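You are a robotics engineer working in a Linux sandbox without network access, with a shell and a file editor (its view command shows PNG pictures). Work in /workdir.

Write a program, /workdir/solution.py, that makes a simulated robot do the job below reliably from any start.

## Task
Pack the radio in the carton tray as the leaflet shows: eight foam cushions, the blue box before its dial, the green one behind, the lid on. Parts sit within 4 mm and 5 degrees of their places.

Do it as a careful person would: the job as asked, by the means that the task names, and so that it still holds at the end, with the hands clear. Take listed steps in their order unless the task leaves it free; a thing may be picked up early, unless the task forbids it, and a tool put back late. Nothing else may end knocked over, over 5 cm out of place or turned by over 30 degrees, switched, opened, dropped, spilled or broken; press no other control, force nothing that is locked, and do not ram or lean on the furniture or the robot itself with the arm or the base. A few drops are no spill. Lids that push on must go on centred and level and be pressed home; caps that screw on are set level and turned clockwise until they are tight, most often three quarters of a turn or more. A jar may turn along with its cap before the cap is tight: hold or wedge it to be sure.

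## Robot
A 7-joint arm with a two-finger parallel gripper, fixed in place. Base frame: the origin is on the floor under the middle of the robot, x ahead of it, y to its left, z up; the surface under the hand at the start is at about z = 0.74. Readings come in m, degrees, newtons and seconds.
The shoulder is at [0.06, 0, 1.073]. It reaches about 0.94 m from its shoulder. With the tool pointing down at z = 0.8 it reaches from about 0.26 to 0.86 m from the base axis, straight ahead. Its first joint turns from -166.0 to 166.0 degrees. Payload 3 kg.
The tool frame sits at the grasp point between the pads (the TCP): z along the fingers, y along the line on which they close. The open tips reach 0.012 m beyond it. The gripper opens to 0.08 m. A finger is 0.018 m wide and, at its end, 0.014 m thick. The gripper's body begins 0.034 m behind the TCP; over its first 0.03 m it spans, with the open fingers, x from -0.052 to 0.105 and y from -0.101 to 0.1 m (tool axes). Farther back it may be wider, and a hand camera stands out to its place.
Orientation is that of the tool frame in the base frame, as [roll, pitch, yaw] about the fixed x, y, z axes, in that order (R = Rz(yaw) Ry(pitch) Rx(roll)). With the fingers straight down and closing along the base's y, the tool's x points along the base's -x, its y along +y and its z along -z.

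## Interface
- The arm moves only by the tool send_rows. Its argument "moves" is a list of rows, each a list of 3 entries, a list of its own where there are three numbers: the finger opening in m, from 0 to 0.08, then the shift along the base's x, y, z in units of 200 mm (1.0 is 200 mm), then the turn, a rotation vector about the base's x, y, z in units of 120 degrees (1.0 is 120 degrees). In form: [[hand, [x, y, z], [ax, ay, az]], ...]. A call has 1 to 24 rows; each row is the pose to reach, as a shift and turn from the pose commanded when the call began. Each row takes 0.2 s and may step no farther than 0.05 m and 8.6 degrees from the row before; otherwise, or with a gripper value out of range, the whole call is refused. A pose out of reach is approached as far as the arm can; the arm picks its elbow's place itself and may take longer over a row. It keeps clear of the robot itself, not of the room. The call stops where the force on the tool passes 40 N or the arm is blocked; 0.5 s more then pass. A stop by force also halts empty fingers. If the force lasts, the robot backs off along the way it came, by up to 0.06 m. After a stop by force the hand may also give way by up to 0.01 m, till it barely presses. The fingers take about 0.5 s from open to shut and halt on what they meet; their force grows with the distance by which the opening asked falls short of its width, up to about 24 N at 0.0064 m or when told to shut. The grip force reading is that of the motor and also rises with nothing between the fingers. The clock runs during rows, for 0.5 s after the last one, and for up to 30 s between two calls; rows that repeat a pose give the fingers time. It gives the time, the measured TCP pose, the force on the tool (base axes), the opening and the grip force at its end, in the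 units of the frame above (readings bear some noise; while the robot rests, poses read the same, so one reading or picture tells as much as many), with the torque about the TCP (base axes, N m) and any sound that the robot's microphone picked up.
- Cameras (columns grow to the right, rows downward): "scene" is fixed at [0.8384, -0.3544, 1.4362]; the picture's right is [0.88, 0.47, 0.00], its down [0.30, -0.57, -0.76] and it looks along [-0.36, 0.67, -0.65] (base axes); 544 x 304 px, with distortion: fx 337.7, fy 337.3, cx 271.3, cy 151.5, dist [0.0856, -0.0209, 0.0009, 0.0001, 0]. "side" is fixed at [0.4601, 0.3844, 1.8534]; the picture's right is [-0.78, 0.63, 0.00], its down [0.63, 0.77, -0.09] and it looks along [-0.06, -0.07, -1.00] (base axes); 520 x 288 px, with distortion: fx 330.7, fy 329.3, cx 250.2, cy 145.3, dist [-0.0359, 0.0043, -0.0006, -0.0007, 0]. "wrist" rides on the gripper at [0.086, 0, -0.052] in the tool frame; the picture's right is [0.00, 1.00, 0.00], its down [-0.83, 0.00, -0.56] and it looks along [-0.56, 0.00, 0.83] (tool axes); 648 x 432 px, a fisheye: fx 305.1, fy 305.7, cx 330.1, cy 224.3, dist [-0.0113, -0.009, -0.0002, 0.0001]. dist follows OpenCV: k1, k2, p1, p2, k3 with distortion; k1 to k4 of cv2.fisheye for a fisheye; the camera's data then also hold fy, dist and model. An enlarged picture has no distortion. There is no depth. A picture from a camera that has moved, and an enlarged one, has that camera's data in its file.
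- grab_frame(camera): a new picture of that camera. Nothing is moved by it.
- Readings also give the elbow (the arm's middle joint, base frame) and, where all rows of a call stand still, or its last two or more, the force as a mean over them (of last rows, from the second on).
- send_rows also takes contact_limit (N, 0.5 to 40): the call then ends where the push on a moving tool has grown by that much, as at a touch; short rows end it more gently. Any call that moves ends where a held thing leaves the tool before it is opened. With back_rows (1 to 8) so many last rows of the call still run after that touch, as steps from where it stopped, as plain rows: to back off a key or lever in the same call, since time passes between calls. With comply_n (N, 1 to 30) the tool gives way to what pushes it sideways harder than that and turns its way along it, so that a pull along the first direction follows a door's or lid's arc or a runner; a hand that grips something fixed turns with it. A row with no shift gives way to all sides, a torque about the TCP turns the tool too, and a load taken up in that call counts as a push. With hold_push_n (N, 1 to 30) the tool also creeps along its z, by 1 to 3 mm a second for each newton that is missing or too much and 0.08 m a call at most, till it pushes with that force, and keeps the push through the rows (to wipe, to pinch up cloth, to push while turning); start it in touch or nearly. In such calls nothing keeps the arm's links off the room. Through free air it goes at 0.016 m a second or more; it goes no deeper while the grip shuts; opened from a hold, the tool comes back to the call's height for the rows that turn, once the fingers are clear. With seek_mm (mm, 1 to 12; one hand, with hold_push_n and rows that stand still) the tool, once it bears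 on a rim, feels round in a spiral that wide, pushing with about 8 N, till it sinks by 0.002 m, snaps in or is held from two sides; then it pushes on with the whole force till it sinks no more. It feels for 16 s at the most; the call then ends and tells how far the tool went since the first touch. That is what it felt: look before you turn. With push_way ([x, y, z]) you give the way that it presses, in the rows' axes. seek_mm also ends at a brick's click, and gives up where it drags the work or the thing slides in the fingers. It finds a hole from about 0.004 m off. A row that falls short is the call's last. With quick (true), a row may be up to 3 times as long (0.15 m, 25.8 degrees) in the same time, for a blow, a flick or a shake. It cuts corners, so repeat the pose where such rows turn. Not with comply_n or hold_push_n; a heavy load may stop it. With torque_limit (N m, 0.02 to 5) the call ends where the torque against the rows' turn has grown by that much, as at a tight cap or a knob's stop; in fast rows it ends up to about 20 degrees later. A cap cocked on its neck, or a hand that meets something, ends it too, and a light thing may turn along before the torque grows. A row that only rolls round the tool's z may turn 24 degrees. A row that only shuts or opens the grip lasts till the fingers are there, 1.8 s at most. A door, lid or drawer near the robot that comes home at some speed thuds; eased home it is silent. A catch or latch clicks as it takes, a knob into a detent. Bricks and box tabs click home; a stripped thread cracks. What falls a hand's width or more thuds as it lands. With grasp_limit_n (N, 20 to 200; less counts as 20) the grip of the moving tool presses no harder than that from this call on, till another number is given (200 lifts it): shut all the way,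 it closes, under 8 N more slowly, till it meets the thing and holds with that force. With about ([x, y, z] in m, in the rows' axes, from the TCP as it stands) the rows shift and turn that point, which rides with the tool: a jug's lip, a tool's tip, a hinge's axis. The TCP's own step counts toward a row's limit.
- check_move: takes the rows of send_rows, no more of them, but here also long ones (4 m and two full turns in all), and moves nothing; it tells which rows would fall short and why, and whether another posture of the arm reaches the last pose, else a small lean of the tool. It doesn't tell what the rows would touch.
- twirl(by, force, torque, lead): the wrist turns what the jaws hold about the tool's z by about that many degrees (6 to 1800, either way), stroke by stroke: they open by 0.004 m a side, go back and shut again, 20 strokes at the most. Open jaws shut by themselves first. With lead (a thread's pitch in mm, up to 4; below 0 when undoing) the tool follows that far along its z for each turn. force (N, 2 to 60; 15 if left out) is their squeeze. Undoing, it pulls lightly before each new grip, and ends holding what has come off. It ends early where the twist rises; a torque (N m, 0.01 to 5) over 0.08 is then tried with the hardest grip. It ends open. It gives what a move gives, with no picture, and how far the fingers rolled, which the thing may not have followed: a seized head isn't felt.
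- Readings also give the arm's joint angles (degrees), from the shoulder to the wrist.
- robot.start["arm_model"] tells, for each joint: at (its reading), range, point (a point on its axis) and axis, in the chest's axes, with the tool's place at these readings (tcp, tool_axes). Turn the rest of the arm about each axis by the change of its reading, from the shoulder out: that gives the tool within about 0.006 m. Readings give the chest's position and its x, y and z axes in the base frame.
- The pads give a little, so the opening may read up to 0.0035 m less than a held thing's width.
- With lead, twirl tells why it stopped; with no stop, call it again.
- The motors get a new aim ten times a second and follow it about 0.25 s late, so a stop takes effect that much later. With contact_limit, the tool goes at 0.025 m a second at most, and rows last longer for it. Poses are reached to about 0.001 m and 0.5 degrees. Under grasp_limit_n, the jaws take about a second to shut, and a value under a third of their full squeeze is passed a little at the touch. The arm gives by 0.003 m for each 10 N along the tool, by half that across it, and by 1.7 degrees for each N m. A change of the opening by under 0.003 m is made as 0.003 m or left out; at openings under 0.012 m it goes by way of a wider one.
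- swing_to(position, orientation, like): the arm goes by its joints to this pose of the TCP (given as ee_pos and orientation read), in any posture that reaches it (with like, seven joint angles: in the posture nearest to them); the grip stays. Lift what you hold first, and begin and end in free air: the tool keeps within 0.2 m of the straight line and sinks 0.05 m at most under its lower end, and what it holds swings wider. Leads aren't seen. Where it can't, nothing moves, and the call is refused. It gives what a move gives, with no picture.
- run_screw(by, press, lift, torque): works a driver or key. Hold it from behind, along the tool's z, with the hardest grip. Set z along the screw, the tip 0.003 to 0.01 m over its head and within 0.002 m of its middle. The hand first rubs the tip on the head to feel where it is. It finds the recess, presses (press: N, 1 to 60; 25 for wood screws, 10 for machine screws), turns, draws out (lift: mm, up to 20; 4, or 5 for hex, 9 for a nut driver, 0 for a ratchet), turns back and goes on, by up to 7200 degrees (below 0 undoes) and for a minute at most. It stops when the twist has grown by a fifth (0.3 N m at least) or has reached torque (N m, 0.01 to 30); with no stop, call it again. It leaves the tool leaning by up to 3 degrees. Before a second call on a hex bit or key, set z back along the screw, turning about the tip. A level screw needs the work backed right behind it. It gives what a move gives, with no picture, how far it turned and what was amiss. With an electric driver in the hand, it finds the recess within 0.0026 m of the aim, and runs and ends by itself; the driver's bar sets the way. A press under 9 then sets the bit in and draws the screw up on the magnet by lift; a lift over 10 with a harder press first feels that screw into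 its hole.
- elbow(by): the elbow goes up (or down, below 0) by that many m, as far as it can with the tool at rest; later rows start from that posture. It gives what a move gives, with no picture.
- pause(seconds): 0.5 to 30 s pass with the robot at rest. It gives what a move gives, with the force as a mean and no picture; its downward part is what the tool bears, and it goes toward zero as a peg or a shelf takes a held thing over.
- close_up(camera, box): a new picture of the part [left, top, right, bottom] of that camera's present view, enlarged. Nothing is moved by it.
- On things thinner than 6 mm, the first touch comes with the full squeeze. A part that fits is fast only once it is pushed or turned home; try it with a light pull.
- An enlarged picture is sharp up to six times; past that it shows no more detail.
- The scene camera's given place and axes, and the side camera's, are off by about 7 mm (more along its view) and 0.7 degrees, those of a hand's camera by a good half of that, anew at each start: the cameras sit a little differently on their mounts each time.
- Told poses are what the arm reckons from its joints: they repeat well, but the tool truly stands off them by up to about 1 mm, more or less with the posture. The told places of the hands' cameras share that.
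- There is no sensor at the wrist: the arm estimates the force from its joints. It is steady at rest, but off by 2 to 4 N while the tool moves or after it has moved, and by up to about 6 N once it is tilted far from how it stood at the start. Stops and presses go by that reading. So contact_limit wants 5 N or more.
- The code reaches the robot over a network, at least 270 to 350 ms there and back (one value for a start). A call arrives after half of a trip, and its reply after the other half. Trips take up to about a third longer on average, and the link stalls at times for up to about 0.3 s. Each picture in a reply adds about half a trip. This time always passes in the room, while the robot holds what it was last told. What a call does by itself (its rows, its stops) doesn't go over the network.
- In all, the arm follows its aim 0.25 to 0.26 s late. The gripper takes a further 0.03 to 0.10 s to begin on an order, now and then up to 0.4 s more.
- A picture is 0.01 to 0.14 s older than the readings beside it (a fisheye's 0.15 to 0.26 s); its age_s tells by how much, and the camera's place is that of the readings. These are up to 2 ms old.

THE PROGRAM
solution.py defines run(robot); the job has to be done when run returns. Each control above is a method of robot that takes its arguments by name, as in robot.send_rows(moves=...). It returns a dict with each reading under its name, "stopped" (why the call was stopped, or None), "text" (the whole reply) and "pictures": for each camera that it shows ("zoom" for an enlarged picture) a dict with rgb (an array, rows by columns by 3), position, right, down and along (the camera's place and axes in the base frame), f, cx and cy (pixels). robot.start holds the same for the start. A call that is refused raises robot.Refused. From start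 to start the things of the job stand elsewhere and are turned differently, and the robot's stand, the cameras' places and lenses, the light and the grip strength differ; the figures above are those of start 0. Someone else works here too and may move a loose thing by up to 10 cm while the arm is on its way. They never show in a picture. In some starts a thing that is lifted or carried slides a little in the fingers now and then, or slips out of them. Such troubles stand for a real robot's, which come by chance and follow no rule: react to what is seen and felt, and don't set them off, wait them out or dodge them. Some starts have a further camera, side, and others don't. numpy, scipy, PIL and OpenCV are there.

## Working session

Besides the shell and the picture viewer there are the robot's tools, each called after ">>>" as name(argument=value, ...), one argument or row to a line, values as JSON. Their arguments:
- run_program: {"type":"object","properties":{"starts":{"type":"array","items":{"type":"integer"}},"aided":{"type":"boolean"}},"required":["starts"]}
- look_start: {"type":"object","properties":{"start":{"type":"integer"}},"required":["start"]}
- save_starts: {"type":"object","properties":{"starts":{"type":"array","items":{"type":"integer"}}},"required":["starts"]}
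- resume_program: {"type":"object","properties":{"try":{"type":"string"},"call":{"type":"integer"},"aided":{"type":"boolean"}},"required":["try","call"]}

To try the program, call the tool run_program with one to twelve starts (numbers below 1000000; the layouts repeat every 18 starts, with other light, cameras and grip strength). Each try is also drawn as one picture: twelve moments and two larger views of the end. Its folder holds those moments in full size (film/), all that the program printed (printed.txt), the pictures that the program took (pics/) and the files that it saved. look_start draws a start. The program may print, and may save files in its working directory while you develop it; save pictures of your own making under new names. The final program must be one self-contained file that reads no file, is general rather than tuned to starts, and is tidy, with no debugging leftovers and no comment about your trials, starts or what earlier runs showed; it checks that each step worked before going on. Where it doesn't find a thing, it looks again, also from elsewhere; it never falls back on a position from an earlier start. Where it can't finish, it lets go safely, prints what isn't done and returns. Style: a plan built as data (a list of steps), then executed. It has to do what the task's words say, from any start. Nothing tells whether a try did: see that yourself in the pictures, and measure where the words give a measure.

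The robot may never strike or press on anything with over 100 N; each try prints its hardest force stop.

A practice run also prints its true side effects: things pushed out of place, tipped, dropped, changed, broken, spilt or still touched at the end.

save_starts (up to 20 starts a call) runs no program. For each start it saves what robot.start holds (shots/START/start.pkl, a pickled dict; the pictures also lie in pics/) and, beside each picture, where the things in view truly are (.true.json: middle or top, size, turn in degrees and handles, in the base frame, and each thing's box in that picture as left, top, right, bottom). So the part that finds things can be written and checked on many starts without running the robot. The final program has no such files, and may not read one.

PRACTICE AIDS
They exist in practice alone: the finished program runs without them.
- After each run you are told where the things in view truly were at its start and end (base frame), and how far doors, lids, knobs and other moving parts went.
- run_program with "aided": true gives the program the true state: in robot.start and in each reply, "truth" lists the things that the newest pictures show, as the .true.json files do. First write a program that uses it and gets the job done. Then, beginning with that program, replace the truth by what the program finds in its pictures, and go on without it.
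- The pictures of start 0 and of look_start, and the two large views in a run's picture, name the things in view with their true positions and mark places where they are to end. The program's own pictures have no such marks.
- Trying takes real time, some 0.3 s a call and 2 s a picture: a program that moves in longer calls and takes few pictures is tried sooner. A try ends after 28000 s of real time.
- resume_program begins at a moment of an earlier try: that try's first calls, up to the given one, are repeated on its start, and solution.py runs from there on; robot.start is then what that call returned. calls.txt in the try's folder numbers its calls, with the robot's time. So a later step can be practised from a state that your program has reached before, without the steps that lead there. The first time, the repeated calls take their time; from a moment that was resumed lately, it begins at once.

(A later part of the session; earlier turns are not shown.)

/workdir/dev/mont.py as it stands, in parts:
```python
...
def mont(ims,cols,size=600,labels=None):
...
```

View /workdir/v/cap.png

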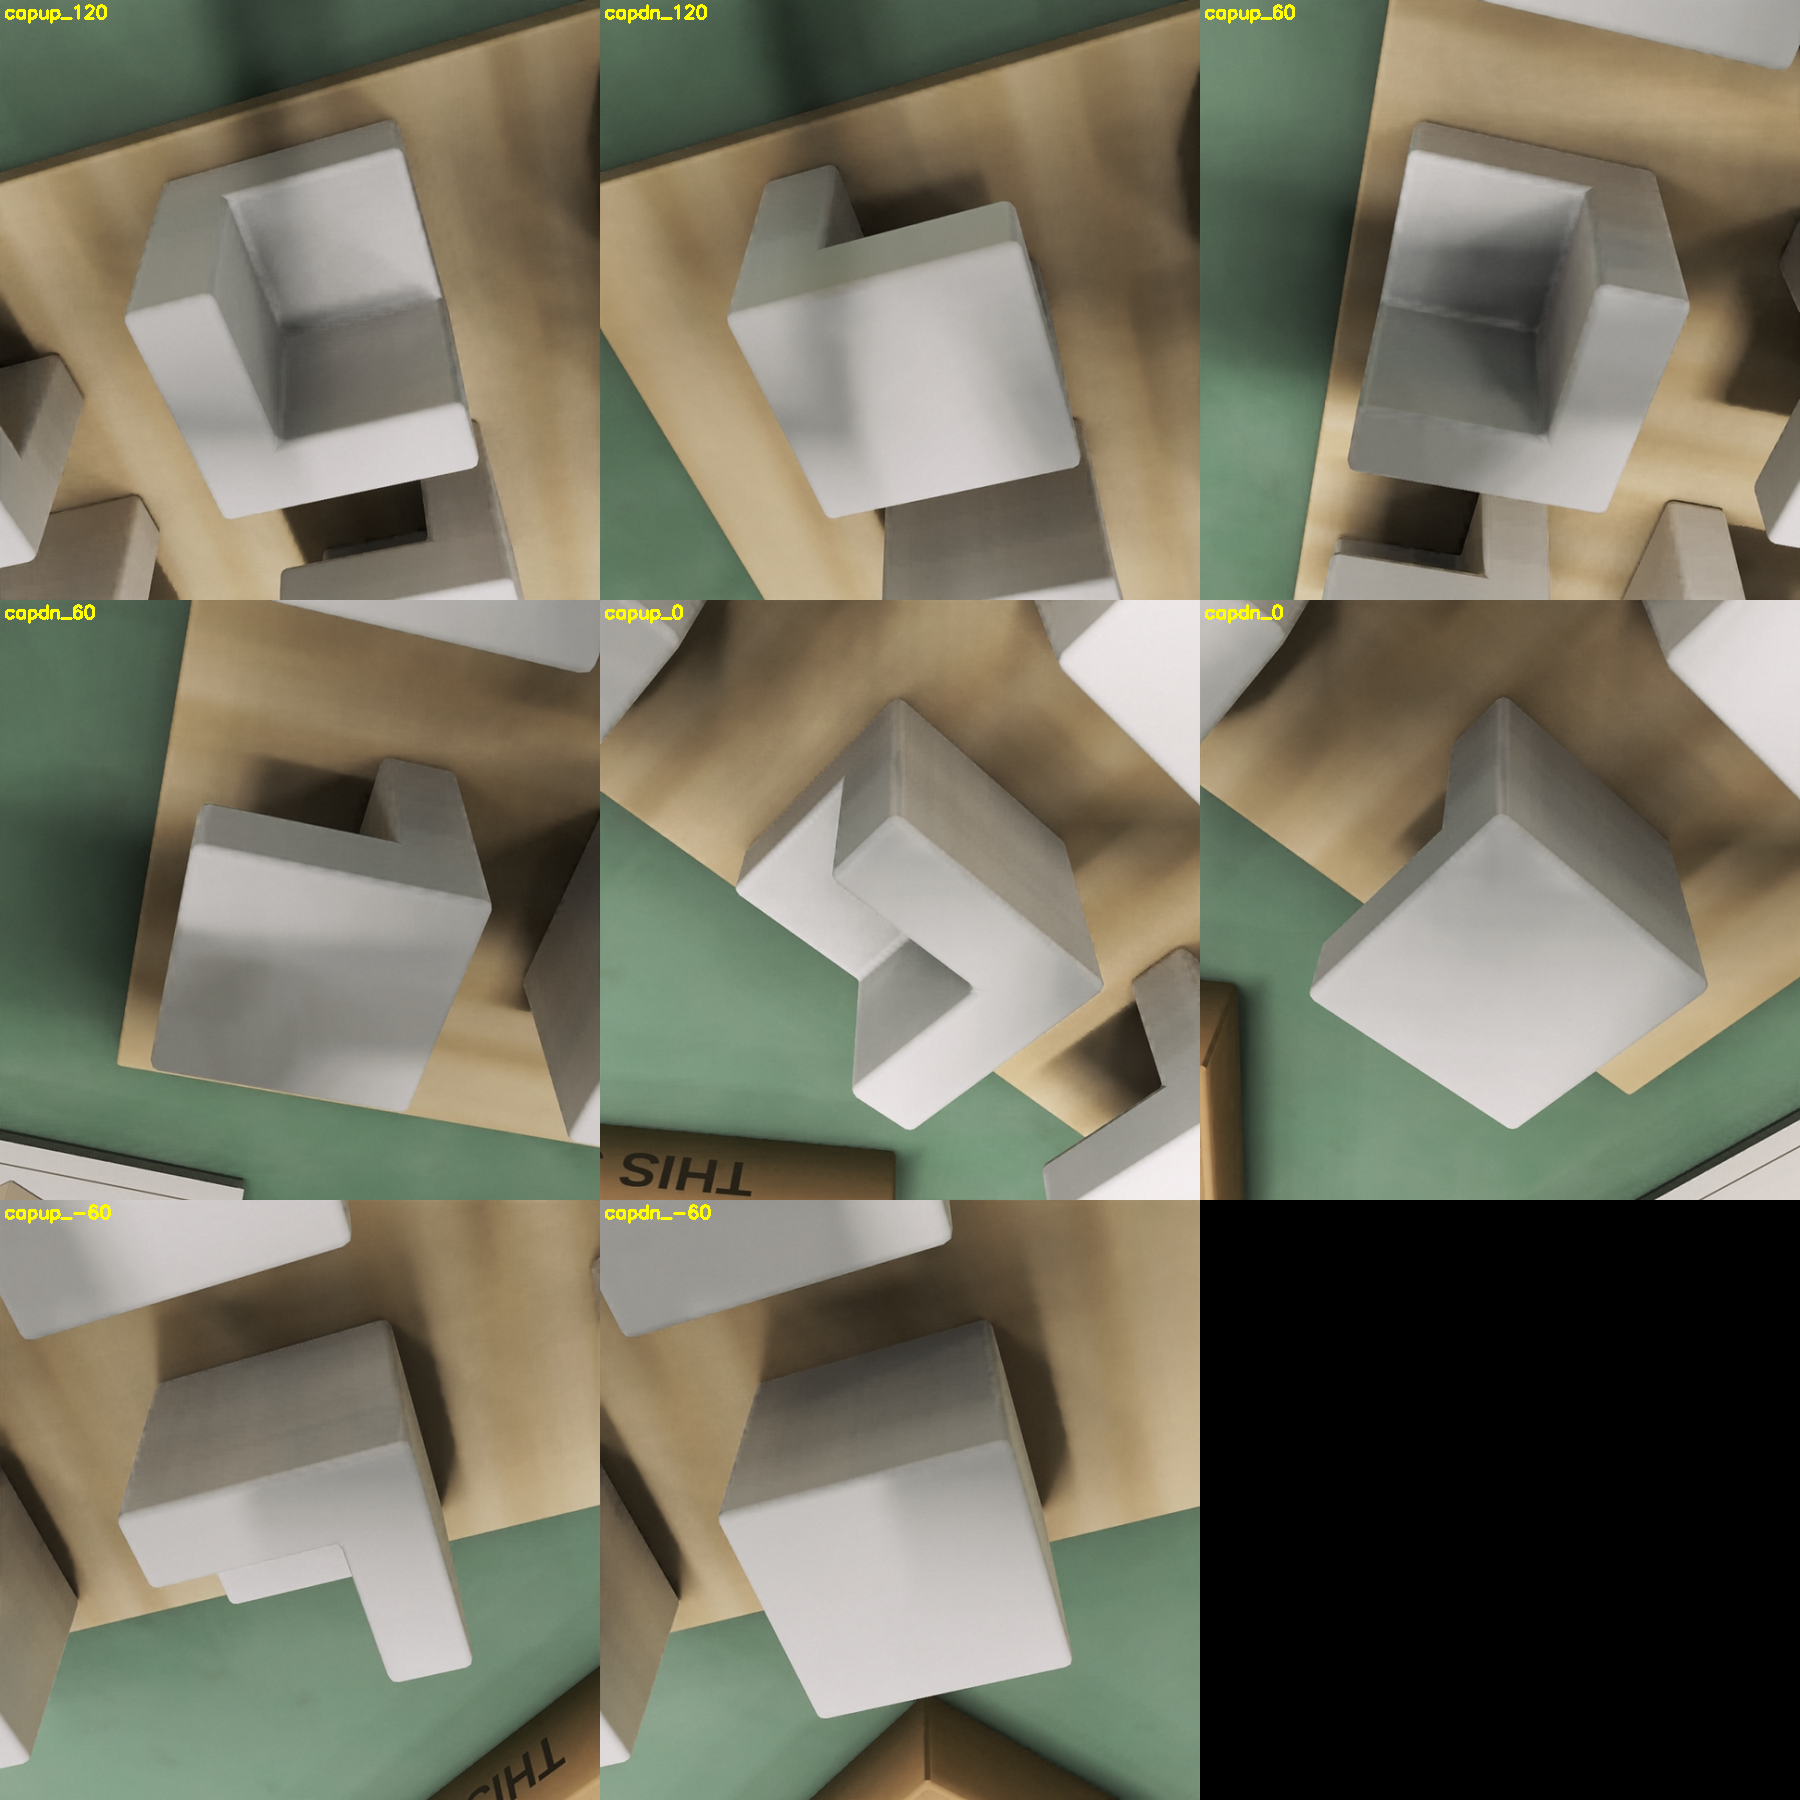

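View /workdir/v/tray.png

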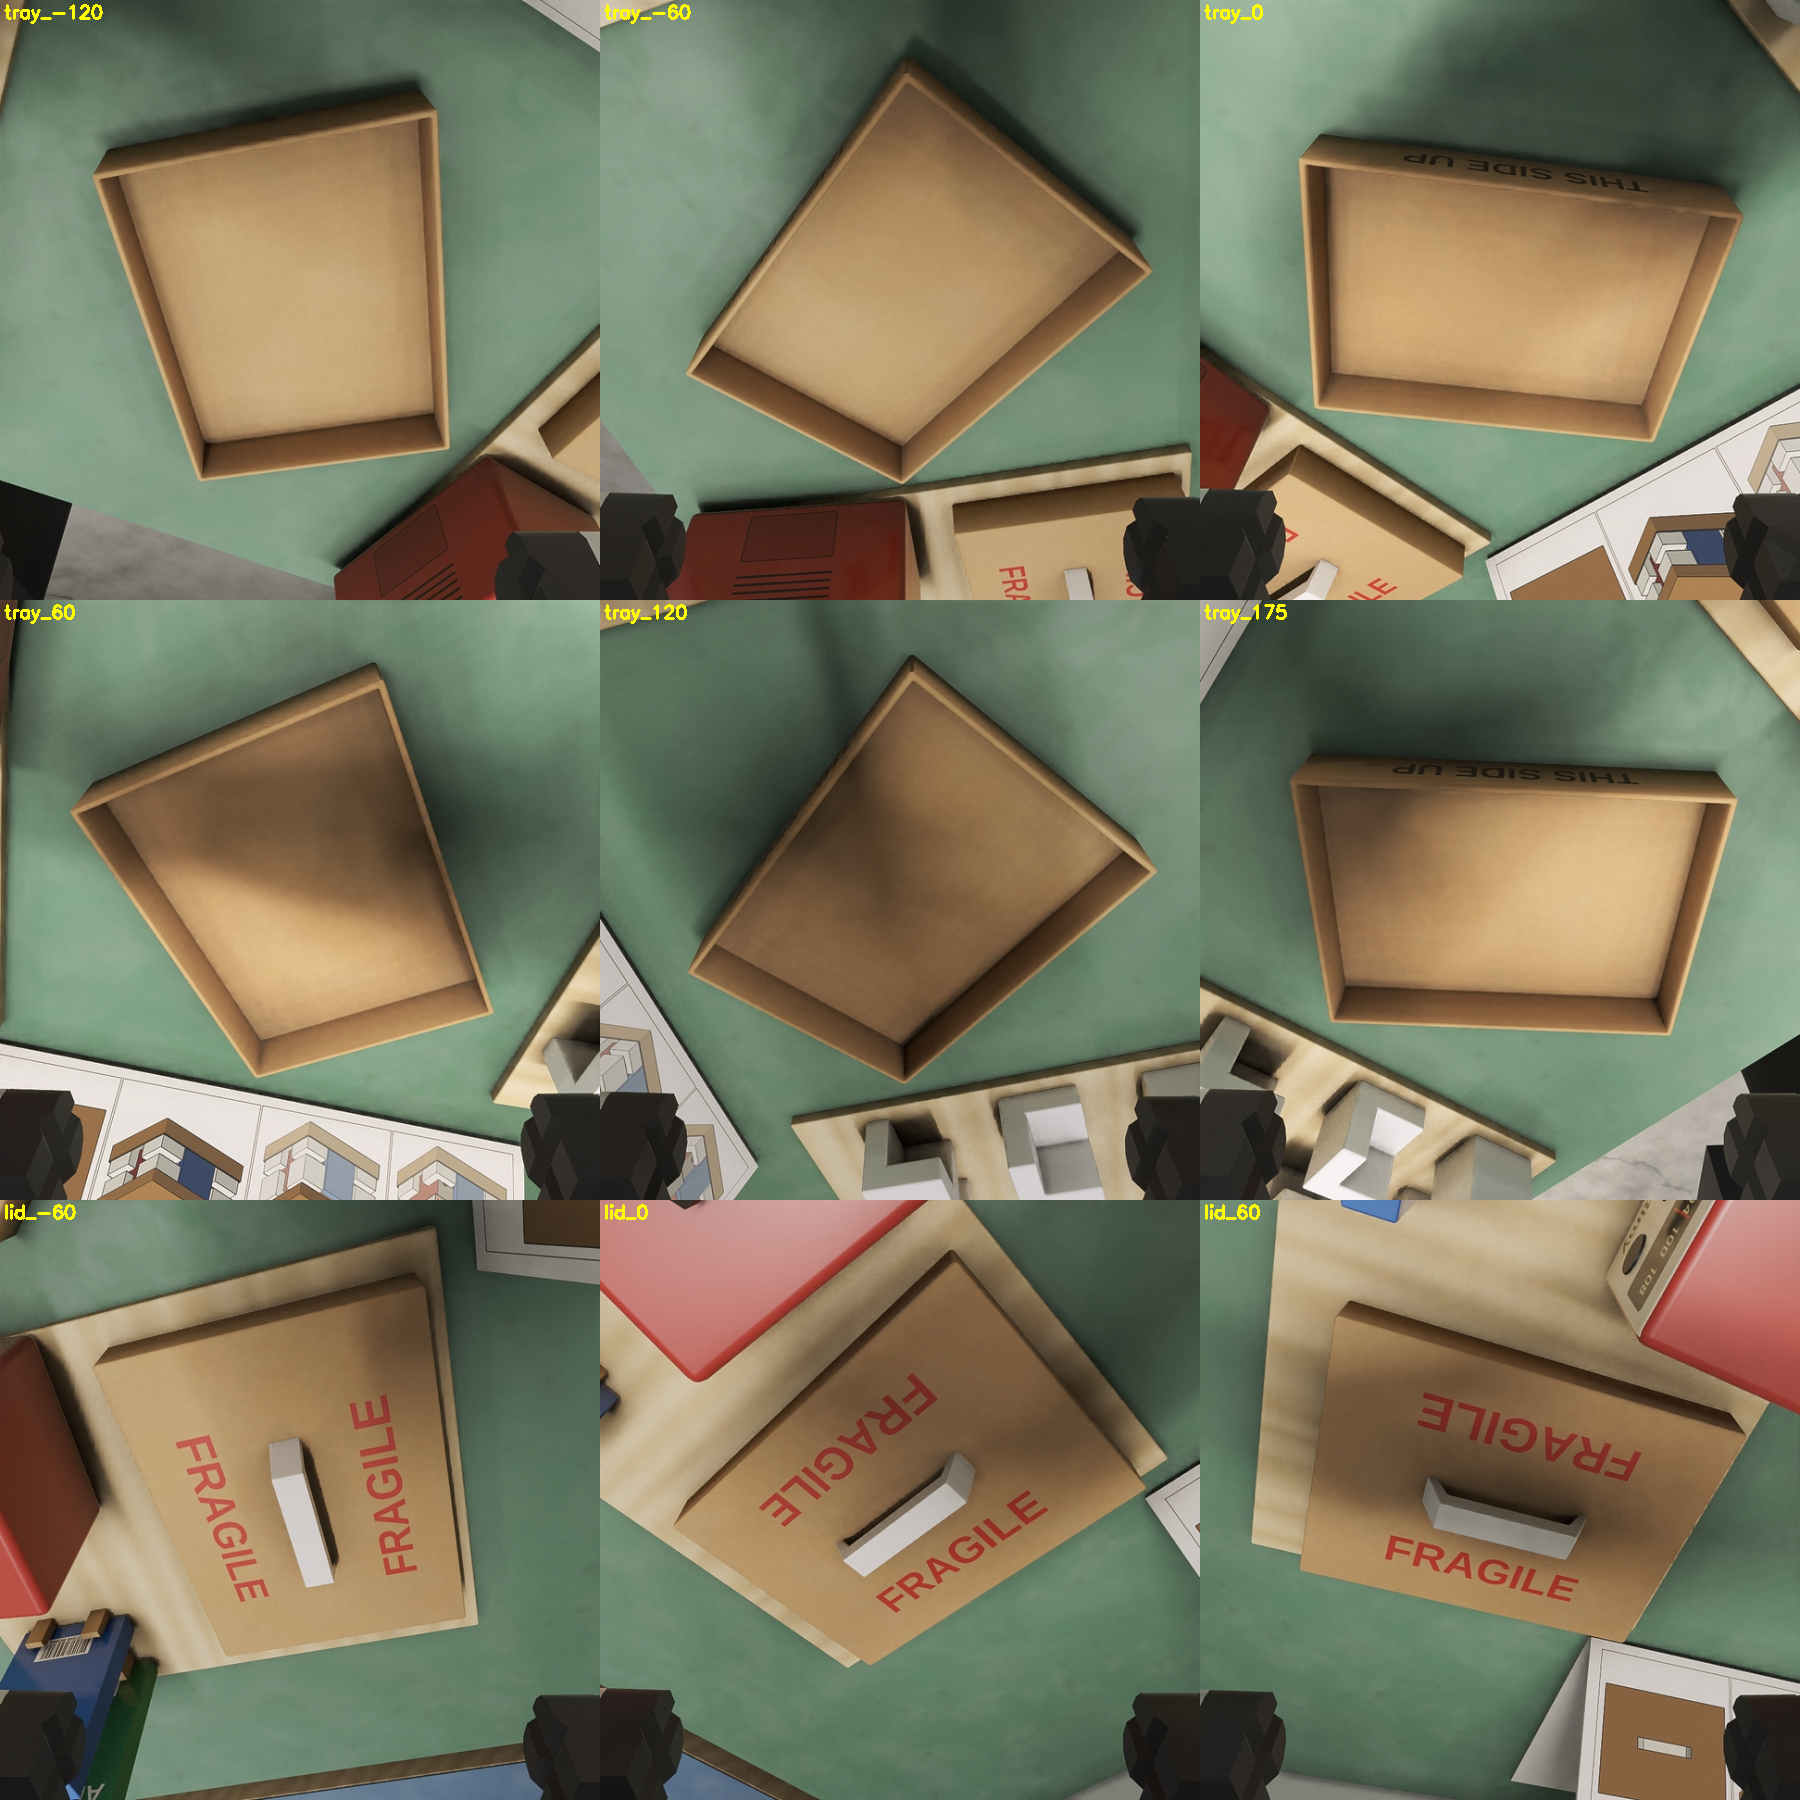

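View /workdir/v/radio.png

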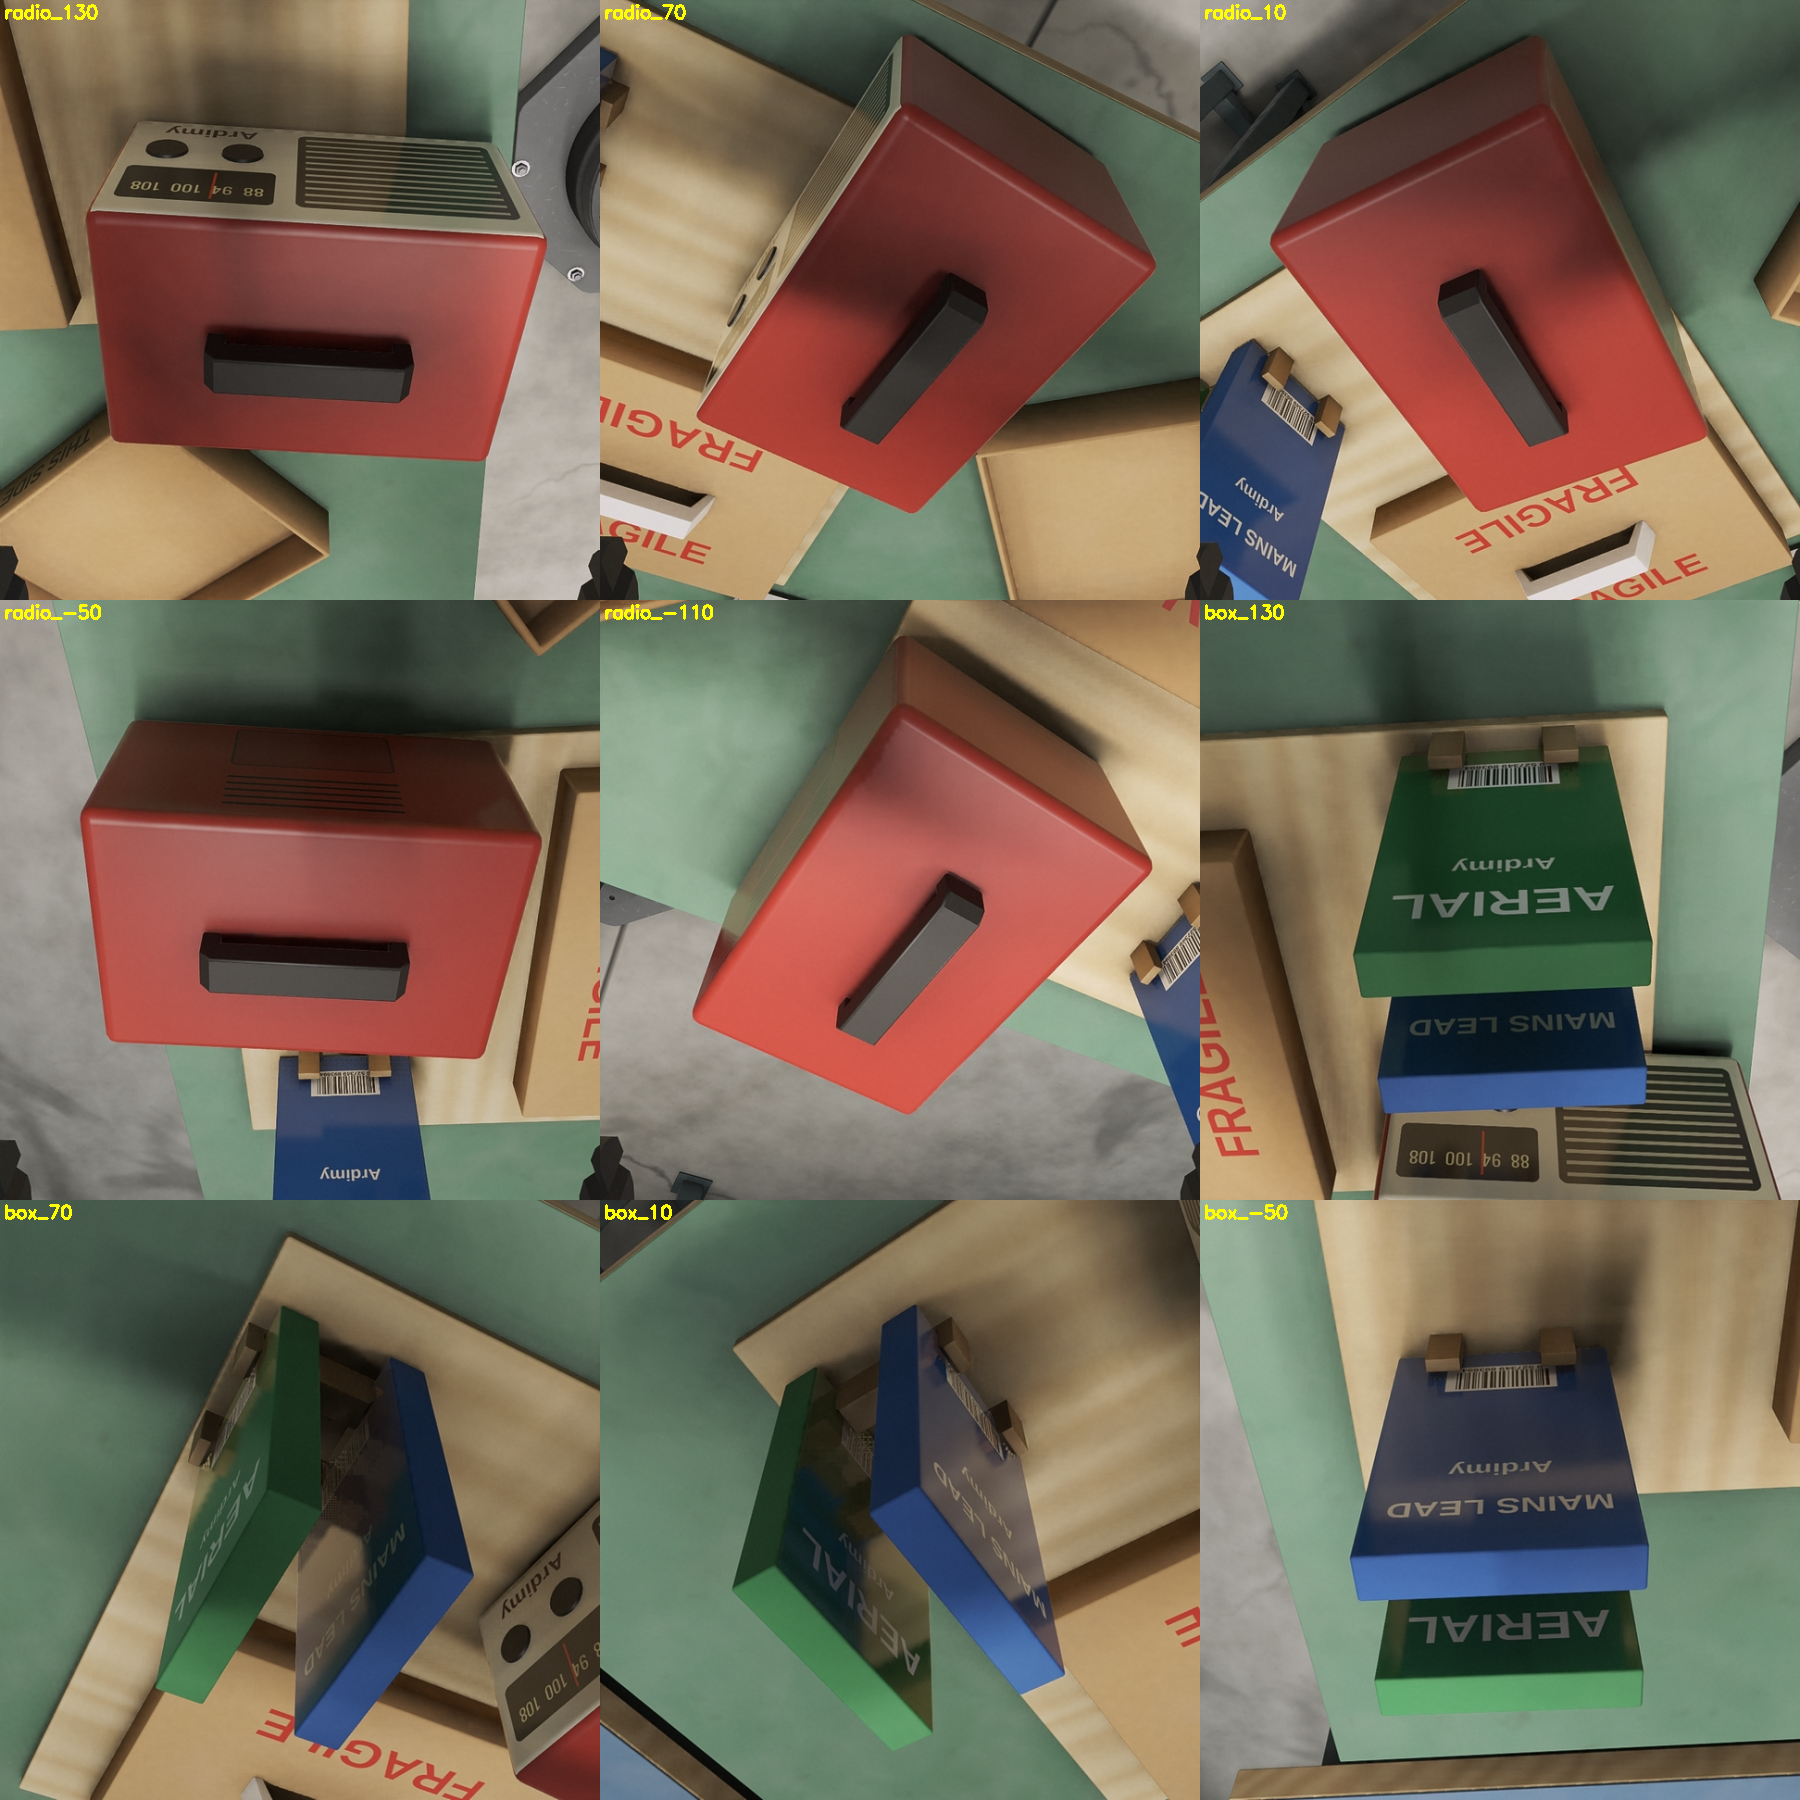

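```bash
cd /workdir; cat > dev/geo.py <<'E'
import numpy as np, cv2, pickle, itertools
from scipy.spatial.transform import Rotation as Rot
from scipy.optimize import least_squares
def pose(p=(0,0,0),rv=(0,0,0)):
    T=np.eye(4); T[:3,:3]=Rot.from_rotvec(rv).as_matrix(); T[:3,3]=p; return T
def flat(x,y,z,yaw): return pose((x,y,z),(0,0,yaw))
def mv(T,P): return P@T[:3,:3].T+T[:3,3]
def edges(boxes):
    boxes=np.array(boxes,float)
    g=[np.unique(np.round(boxes[:,:,a],7)) for a in range(3)]
    c=np.stack(np.meshgrid(*[(x[1:]+x[:-1])/2 for x in g],indexing='ij'),-1)
    occ=np.pad(((c[...,None,:]>boxes[:,0])&(c[...,None,:]<boxes[:,1])).all(-1).any(-1),1)
    out=[]
    for a in range(3):
        b,d=(a+1)%3,(a+2)%3; o=occ.transpose(a,b,d)
        for i,j,k in itertools.product(range(len(g[a])-1),range(len(g[b])),range(len(g[d]))):
            q=o[i+1,j:j+2,k:k+2]
            if q.sum() in (1,3):
                cv=q.sum()==1; u,v=np.argwhere(q==cv)[0]; s=-1 if cv else 1
                p=np.zeros(3); p[a],p[b],p[d]=g[a][i],g[b][j],g[d][k]; e=p.copy(); e[a]=g[a][i+1]
                out.append((p,e,np.eye(3)[b]*s*(2*u-1),np.eye(3)[d]*s*(2*v-1),cv))
    return out
def proj(pic,C,P):
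    q=(P-C[:3,3])@C[:3,:3]
    if pic.get('model')=='fisheye':
        r=np.hypot(q[:,0],q[:,1])+1e-12; t=np.arctan2(r,q[:,2]); k=pic['dist']
        s=t*(1+k[0]*t**2+k[1]*t**4+k[2]*t**6+k[3]*t**8)/r
    else: s=1/q[:,2]
    return np.stack([pic['cx']+pic['f']*q[:,0]*s,pic['cy']+pic.get('fy',pic['f'])*q[:,1]*s],-1)
def told(pic):
    C=np.eye(4); C[:3,:3]=Rot.from_matrix(np.stack([pic['right'],pic['down'],pic['along']],1)).as_matrix(); C[:3,3]=pic['position']; return C
def hidden(P,eye,boxes):
    boxes=np.array(boxes); d=(eye-P)[:,None,:]; d=np.where(abs(d)<1e-9,1e-9,d)
    a=(boxes[:,0]-P[:,None])/d; b=(boxes[:,1]-P[:,None])/d
    lo=np.minimum(a,b).max(-1); hi=np.maximum(a,b).min(-1)
    return ((hi>np.maximum(lo,0))&(lo<1)).any(-1)
def B(x0,x1,y0,y1,z0,z1): return np.array([[x0,y0,z0],[x1,y1,z1]])/1000
def S(l,w,z0,z1): return B(-l/2,l/2,-w/2,w/2,z0,z1)
def cap(s=56,w=16,up=True):
    h=s/2
    return [B(-h,h,-h,h,0,w) if up else B(-h,h,-h,h,s-w,s),B(-h,-h+w,-h,h,0,s),B(-h,h,-h,-h+w,0,s)]
def tray(l=204,w=154,h=34,t=3,f=3):
    return [S(l,w,0,f),B(-l/2,-l/2+t,-w/2,w/2,0,h),B(l/2-t,l/2,-w/2,w/2,0,h),B(-l/2,l/2,-w/2,-w/2+t,0,h),B(-l/2,l/2,w/2-t,w/2,0,h)]
def samples(boxes,rad,eye,ts=np.linspace(.1,.9,12)):
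    E=edges(boxes); P=[];D=[];N1=[];N2=[];CV=[];I=[]
    for i,(p,e,n1,n2,cv) in enumerate(E):
        for t in ts: P.append(p+(e-p)*t); D.append((e-p)/np.linalg.norm(e-p)); N1.append(n1); N2.append(n2); CV.append(cv); I.append(np.linalg.norm(e-p))
    P,D,N1,N2,CV,I=map(np.array,(P,D,N1,N2,CV,I))
    v=eye-P; a=(v*N1).sum(1); b=(v*N2).sum(1)
    vis=~hidden(P+(N1+N2)*2e-4,eye,boxes)&np.where(CV,(a>0)|(b>0),(a>0)&(b>0))&(I>0.008)
    sil=CV&((a>0)!=(b>0))
    n=np.where(sil[:,None],abs(b)[:,None]*N1+abs(a)[:,None]*N2,N1+N2); n/=np.linalg.norm(n,axis=1)[:,None]
    P=P+(CV*rad)[:,None]*(n-N1-N2)
    return P,D,vis,sil
def find(img,uv,nn,R):
    s=np.arange(-R-1,R+1.01,0.5); tt=np.stack([-nn[:,1],nn[:,0]],1)
    prof=0
    for k in (-3,-1.5,0,1.5,3):
        xy=(uv[:,None]+s[None,:,None]*nn[:,None]+k*tt[:,None]).astype(np.float32)
        prof=prof+cv2.remap(img,xy[...,0],xy[...,1],cv2.INTER_LINEAR,borderMode=cv2.BORDER_REPLICATE)/5
    g=np.linalg.norm(prof[:,2:]-prof[:,:-2],axis=-1); s=s[1:-1]
    pk=(g[:,1:-1]>=g[:,2:])&(g[:,1:-1]>g[:,:-2])
    sc=np.where(pk,g[:,1:-1]*np.exp(-0.5*(s[1:-1]/(0.6*R))**2),0); j=sc.argmax(1)+1; i=np.arange(len(g))
    den=g[i,j-1]-2*g[i,j]+g[i,j+1]
    return s[j]+0.25*(g[i,j-1]-g[i,j+1])/np.where(abs(den)<1e-6,-1,den),np.where(sc.max(1)>0,g[i,j],0)
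E
cat > dev/measure.py <<'E'
import sys; sys.path.insert(0,'dev')
from geo import *; from mont import *
d=pickle.load(open('runs/004_start0/model_shots.pkl','rb'))
r=np.radians
par=dict(cx=0,cy=0,cz=0,ax=0,ay=0,az=0,
 tx=510,ty=381,ta=83,tl=204,tw=154,th=34,tt=3,tf=3,
 ux=328,uy=494,ua=-133,dx=396,dy=567,da=-133,cs=56,cw=16,cr=1.0,
 rx=565,ry=143,ra=37,rl=160,rw=110,rh=92,rr=3,hl=66,hw=16,hh=106,
 lx=757,ly=224,la=-46,ll=207,lw=157,lh=26,kl=60,kw=14,kh=48,
 bx=682,by=42,ba=44,gx=712,gy=10,ga=44,bl=76,bw=15,bh=120)
def objs(p,name):
    F=lambda a,z:flat(p[a+'x']/1e3,p[a+'y']/1e3,z,r(p[a+'a']))
    if name=='tray': return [(F('t',.74),tray(p['tl'],p['tw'],p['th'],p['tt'],p['tf']),0.0005)]
    if name=='capup': return [(F('u',.749),cap(p['cs'],p['cw']),p['cr']/1e3)]
    if name=='capdn': return [(F('d',.749),cap(p['cs'],p['cw'],False),p['cr']/1e3)]
    if name=='radio': return [(F('r',.749),[S(p['rl'],p['rw'],0,p['rh'])],p['rr']/1e3),(F('r',.749),[S(p['hl'],p['hw'],p['hh']-7,p['hh'])],0)]
    if name=='lid': return [(F('l',.749),[S(p['ll'],p['lw'],0,p['lh'])],0.0005),(F('l',.749),[S(p['kl'],p['kw'],p['kh']-7,p['kh'])],0)]
    if name=='box': return [(F(c,.751),[S(p['bl'],p['bw'],0,p['bh'])],0.0005) for c in 'bg']
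def cam(p,k): return told(d[k])@pose(np.array([p['cx'],p['cy'],p['cz']])/1e3,r([p['ax'],p['ay'],p['az']]))
def pts(p,k):
    C=cam(p,k); o=[]
    for T,bx,rad in objs(p,k.split('_')[0]):
        P,D,vis,sil=samples(bx,rad,mv(np.linalg.inv(T),C[:3,3]))
        o.append((proj(d[k],C,mv(T,P)),proj(d[k],C,mv(T,P+D*1e-3)),vis,sil))
    return [np.concatenate(x) for x in zip(*o)]
imgs={k:cv2.GaussianBlur(np.sqrt(d[k]['rgb'].astype(np.float32))*16,(0,0),0.8) for k in d}
def draw(p,keys,name,obs=None):
    ims=[]
    for k in keys:
        im=d[k]['rgb'][...,::-1].copy(); uv,_,vis,sil=pts(p,k)
        for u in uv[vis]: cv2.circle(im,tuple(np.int32(u*16)),16,(255,0,255),-1,cv2.LINE_AA,4)
        ims.append(im)
    cv2.imwrite(name,mont(ims,3,640,keys))
def solve(p,free,keys,Rs):
    for R in Rs:
        obs={}
        for k in keys:
            uv,u2,vis,sil=pts(p,k); t=u2-uv; t/=np.linalg.norm(t,axis=1)[:,None]; nn=np.stack([t[:,1],-t[:,0]],1)
            s,g=find(imgs[k],uv,nn,R); ok=vis&(g>2.5)&(uv>5).all(1)&(uv<640).all(1)
            obs[k]=(ok,(uv+s[:,None]*nn)[ok],nn[ok],np.where(sil,1,0.5)[ok])
        def res(x):
            q=dict(p,**dict(zip(free,x)))
            return np.concatenate([((pts(q,k)[0][o[0]]-o[1])*o[2]).sum(1)*o[3] for k,o in obs.items()])
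        s=least_squares(res,[p[f] for f in free],loss='cauchy',f_scale=max(R/5,0.5),diff_step=None,max_nfev=5,x_scale='jac')
        p.update(zip(free,s.x)); print(R,np.median(abs(s.fun)),{f:round(p[f],2) for f in free})
if __name__=='__main__':
    K=lambda n:[k for k in d if k.startswith(n)]
    solve(par,'cx cy cz ax ay az'.split(),K('tray')+K('cap'),[25,15])
    solve(par,'cx cy cz ax ay az tx ty ta ux uy ua dx dy da'.split(),K('tray')+K('cap'),[8,4])
    pickle.dump(par,open('dev/par.pkl','wb'))
    draw(par,['tray_0','capup_120','capdn_60','radio_-50','lid_0','box_70'],'v/a.png')
E
time python3 dev/measure.py
```

```text
25 3.71658751432094 {'cx': np.float64(-0.05), 'cy': np.float64(-0.18), 'cz': np.float64(-0.33), 'ax': np.float64(0.04), 'ay': np.float64(-0.01), 'az': np.float64(-0.03)}
15 1.6259978929477916 {'cx': np.float64(0.31), 'cy': np.float64(-0.83), 'cz': np.float64(-5.8), 'ax': np.float64(0.27), 'ay': np.float64(-0.41), 'az': np.float64(-0.25)}
8 0.7017916235869037 {'cx': np.float64(-0.64), 'cy': np.float64(-1.25), 'cz': np.float64(-5.85), 'ax': np.float64(0.24), 'ay': np.float64(-0.28), 'az': np.float64(-0.47), 'tx': np.float64(510.4), 'ty': np.float64(380.43), 'ta': np.float64(83.03), 'ux': np.float64(328.51), 'uy': np.float64(493.18), 'ua': np.float64(-132.51), 'dx': np.float64(396.43), 'dy': np.float64(566.51), 'da': np.float64(-132.67)}
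4 0.4481983278083216 {'cx': np.float64(-0.55), 'cy': np.float64(-1.45), 'cz': np.float64(-5.76), 'ax': np.float64(0.21), 'ay': np.float64(-0.3), 'az': np.float64(-0.38), 'tx': np.float64(510.49), 'ty': np.float64(380.31), 'ta': np.float64(82.82), 'ux': np.float64(328.57), 'uy': np.float64(493.16), 'ua': np.float64(-132.58), 'dx': np.float64(396.46), 'dy': np.float64(566.52), 'da': np.float64(-132.69)}
real	0m20.102s
user	0m20.800s
sys	0m0.424s
```

View /workdir/v/a.png

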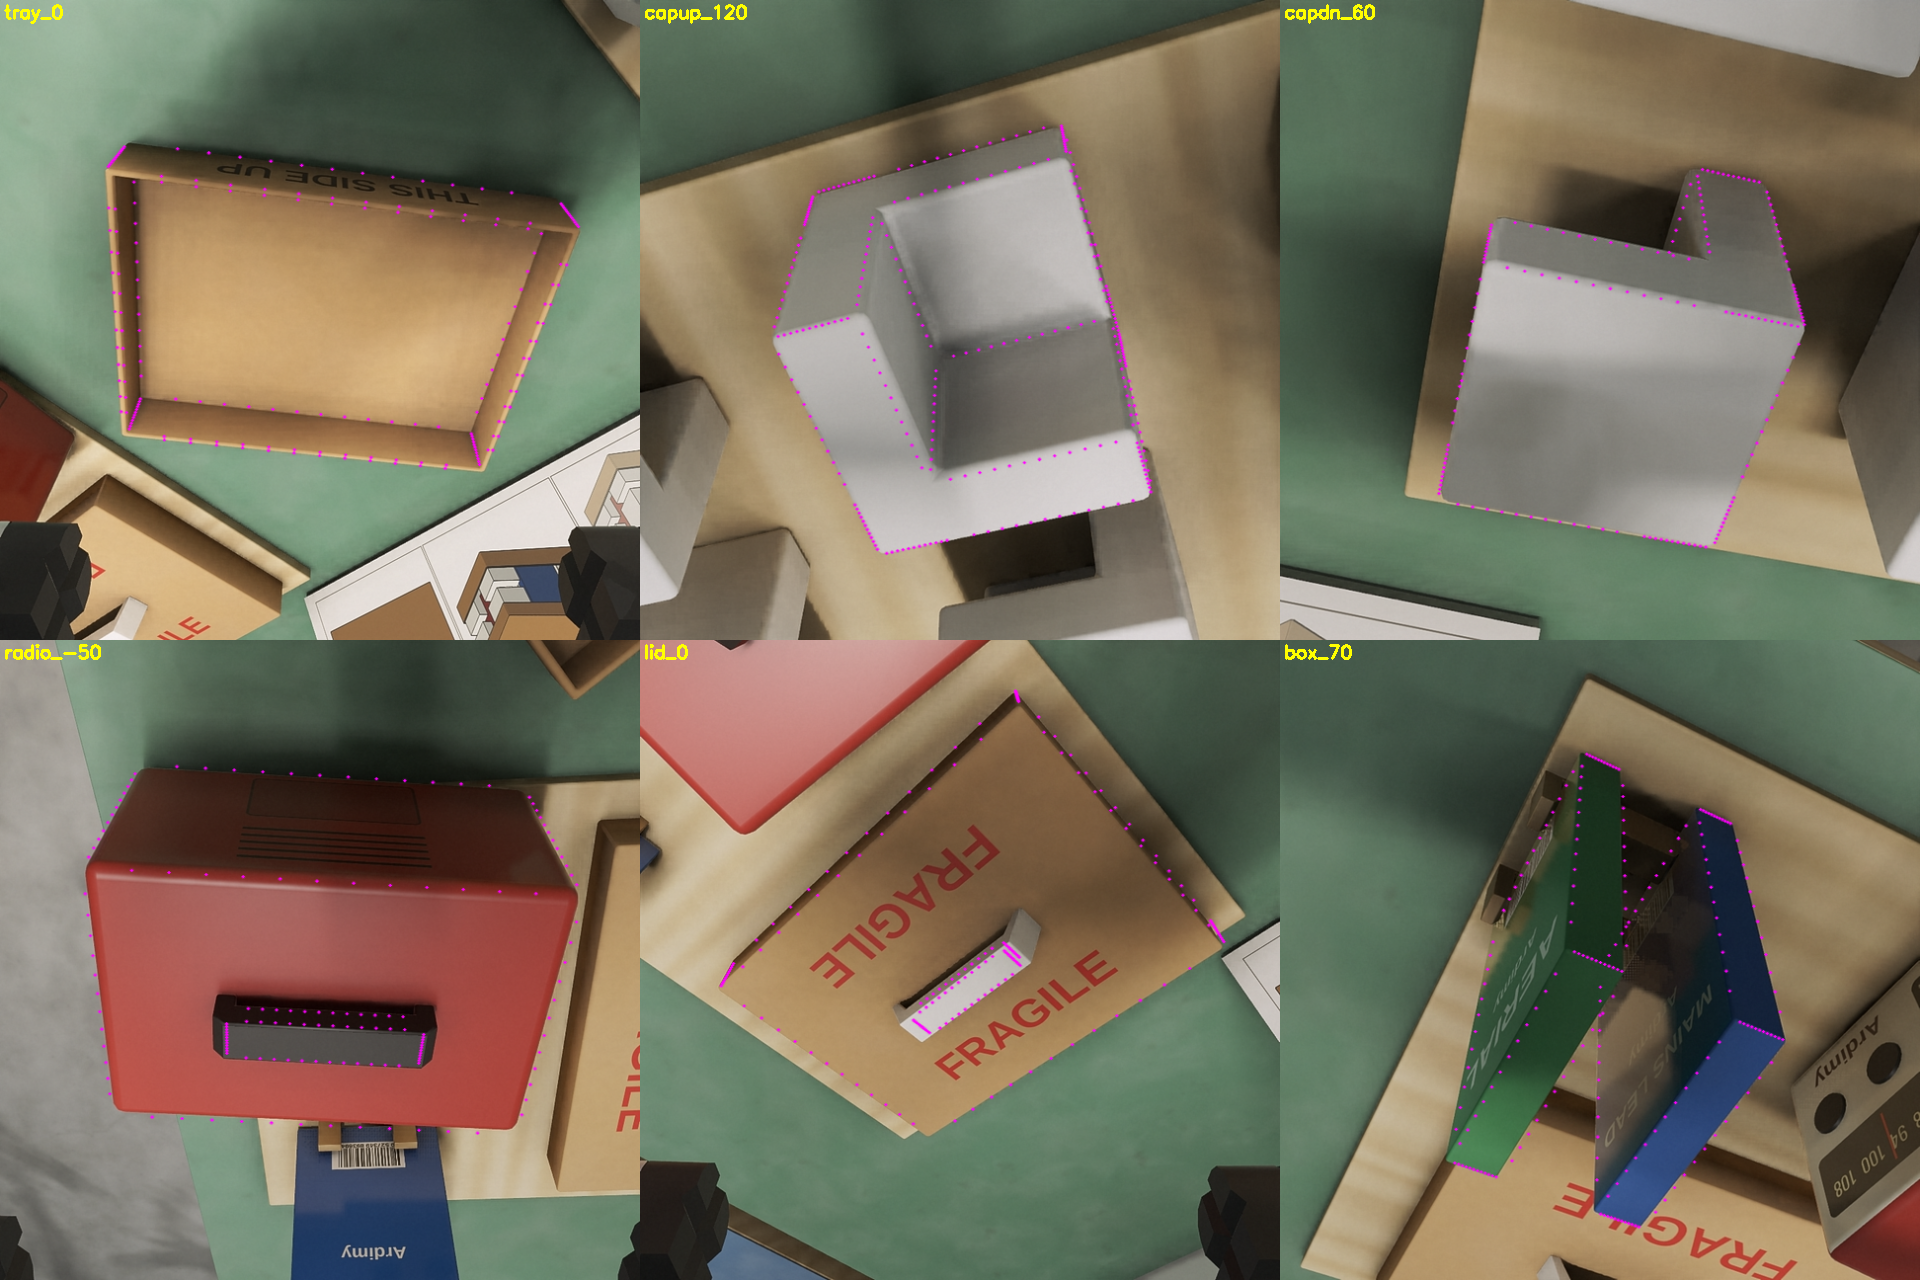

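```bash
cd /workdir; sed -i 's/{f:round(p\[f\],2) for f in free}/" ".join(f"{f}={p[f]:.2f}" for f in free)/' dev/measure.py; cat > dev/m2.py <<'E'
import sys; sys.path.insert(0,'dev')
from measure import *
par.update(pickle.load(open('dev/par.pkl','rb')))
K=lambda n:[k for k in d if k.startswith(n)]
par.update(cw=18,rh=90,rr=4,lh=22,kl=68,kw=14,hl=66)
solve(par,'cx cy cz ax ay az tx ty ta ux uy ua dx dy da cw cr tl tw th tt tf'.split(),K('tray')+K('cap'),[5,3,3])
solve(par,'rx ry ra rl rw rh rr hw hh'.split(),K('radio'),[8,4,3])
solve(par,'lx ly la ll lw lh kw kh'.split(),K('lid'),[10,5,3])
solve(par,'bx by ba gx gy ga bl bw bh'.split(),K('box'),[6,4,3])
pickle.dump(par,open('dev/par2.pkl','wb'))
draw(par,['tray_60','capup_120','radio_70','radio_-50','lid_60','box_70'],'v/a.png')
E
time python3 dev/m2.py
```

```text
5 0.5110576897859873 cx=-0.55 cy=-1.45 cz=-5.76 ax=0.21 ay=-0.30 az=-0.38 tx=510.49 ty=380.31 ta=82.82 ux=328.57 uy=493.16 ua=-132.58 dx=396.46 dy=566.52 da=-132.69 cw=18.00 cr=1.00 tl=204.00 tw=154.00 th=34.00 tt=3.00 tf=3.00
3 0.4601380005478921 cx=-0.55 cy=-1.45 cz=-5.76 ax=0.21 ay=-0.30 az=-0.38 tx=510.49 ty=380.31 ta=82.82 ux=328.57 uy=493.16 ua=-132.58 dx=396.46 dy=566.52 da=-132.69 cw=18.00 cr=1.00 tl=204.00 tw=154.00 th=34.00 tt=3.00 tf=3.00
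3 0.4601380005478921 cx=-0.55 cy=-1.45 cz=-5.76 ax=0.21 ay=-0.30 az=-0.38 tx=510.49 ty=380.31 ta=82.82 ux=328.57 uy=493.16 ua=-132.58 dx=396.46 dy=566.52 da=-132.69 cw=18.00 cr=1.00 tl=204.00 tw=154.00 th=34.00 tt=3.00 tf=3.00
8 1.3378744423389486 rx=565.00 ry=143.00 ra=37.00 rl=160.00 rw=110.00 rh=90.00 rr=4.00 hw=16.00 hh=106.00
4 1.1235397048294455 rx=565.00 ry=143.00 ra=37.00 rl=160.00 rw=110.00 rh=90.00 rr=4.00 hw=16.00 hh=106.00
3 1.0400976352393643 rx=565.00 ry=143.00 ra=37.00 rl=160.00 rw=110.00 rh=90.00 rr=4.00 hw=16.00 hh=106.00
10 2.6200934648513696 lx=757.00 ly=224.00 la=-46.00 ll=207.00 lw=157.00 lh=22.00 kw=14.00 kh=48.00
5 1.7638163417577744 lx=757.00 ly=224.00 la=-46.00 ll=207.00 lw=157.00 lh=22.00 kw=14.00 kh=48.00
3 1.2378351842053317 lx=757.00 ly=224.00 la=-46.00 ll=207.00 lw=157.00 lh=22.00 kw=14.00 kh=48.00
6 1.2822652570903386 bx=682.00 by=42.00 ba=44.00 gx=712.00 gy=10.00 ga=44.00 bl=76.00 bw=15.00 bh=120.00
4 1.1234485730528716 bx=682.00 by=42.00 ba=44.00 gx=712.00 gy=10.00 ga=44.00 bl=76.00 bw=15.00 bh=120.00
3 0.9183007553219739 bx=682.00 by=42.00 ba=44.00 gx=712.00 gy=10.00 ga=44.00 bl=76.00 bw=15.00 bh=120.00
real	0m10.270s
user	0m10.132s
sys	0m0.247s
```

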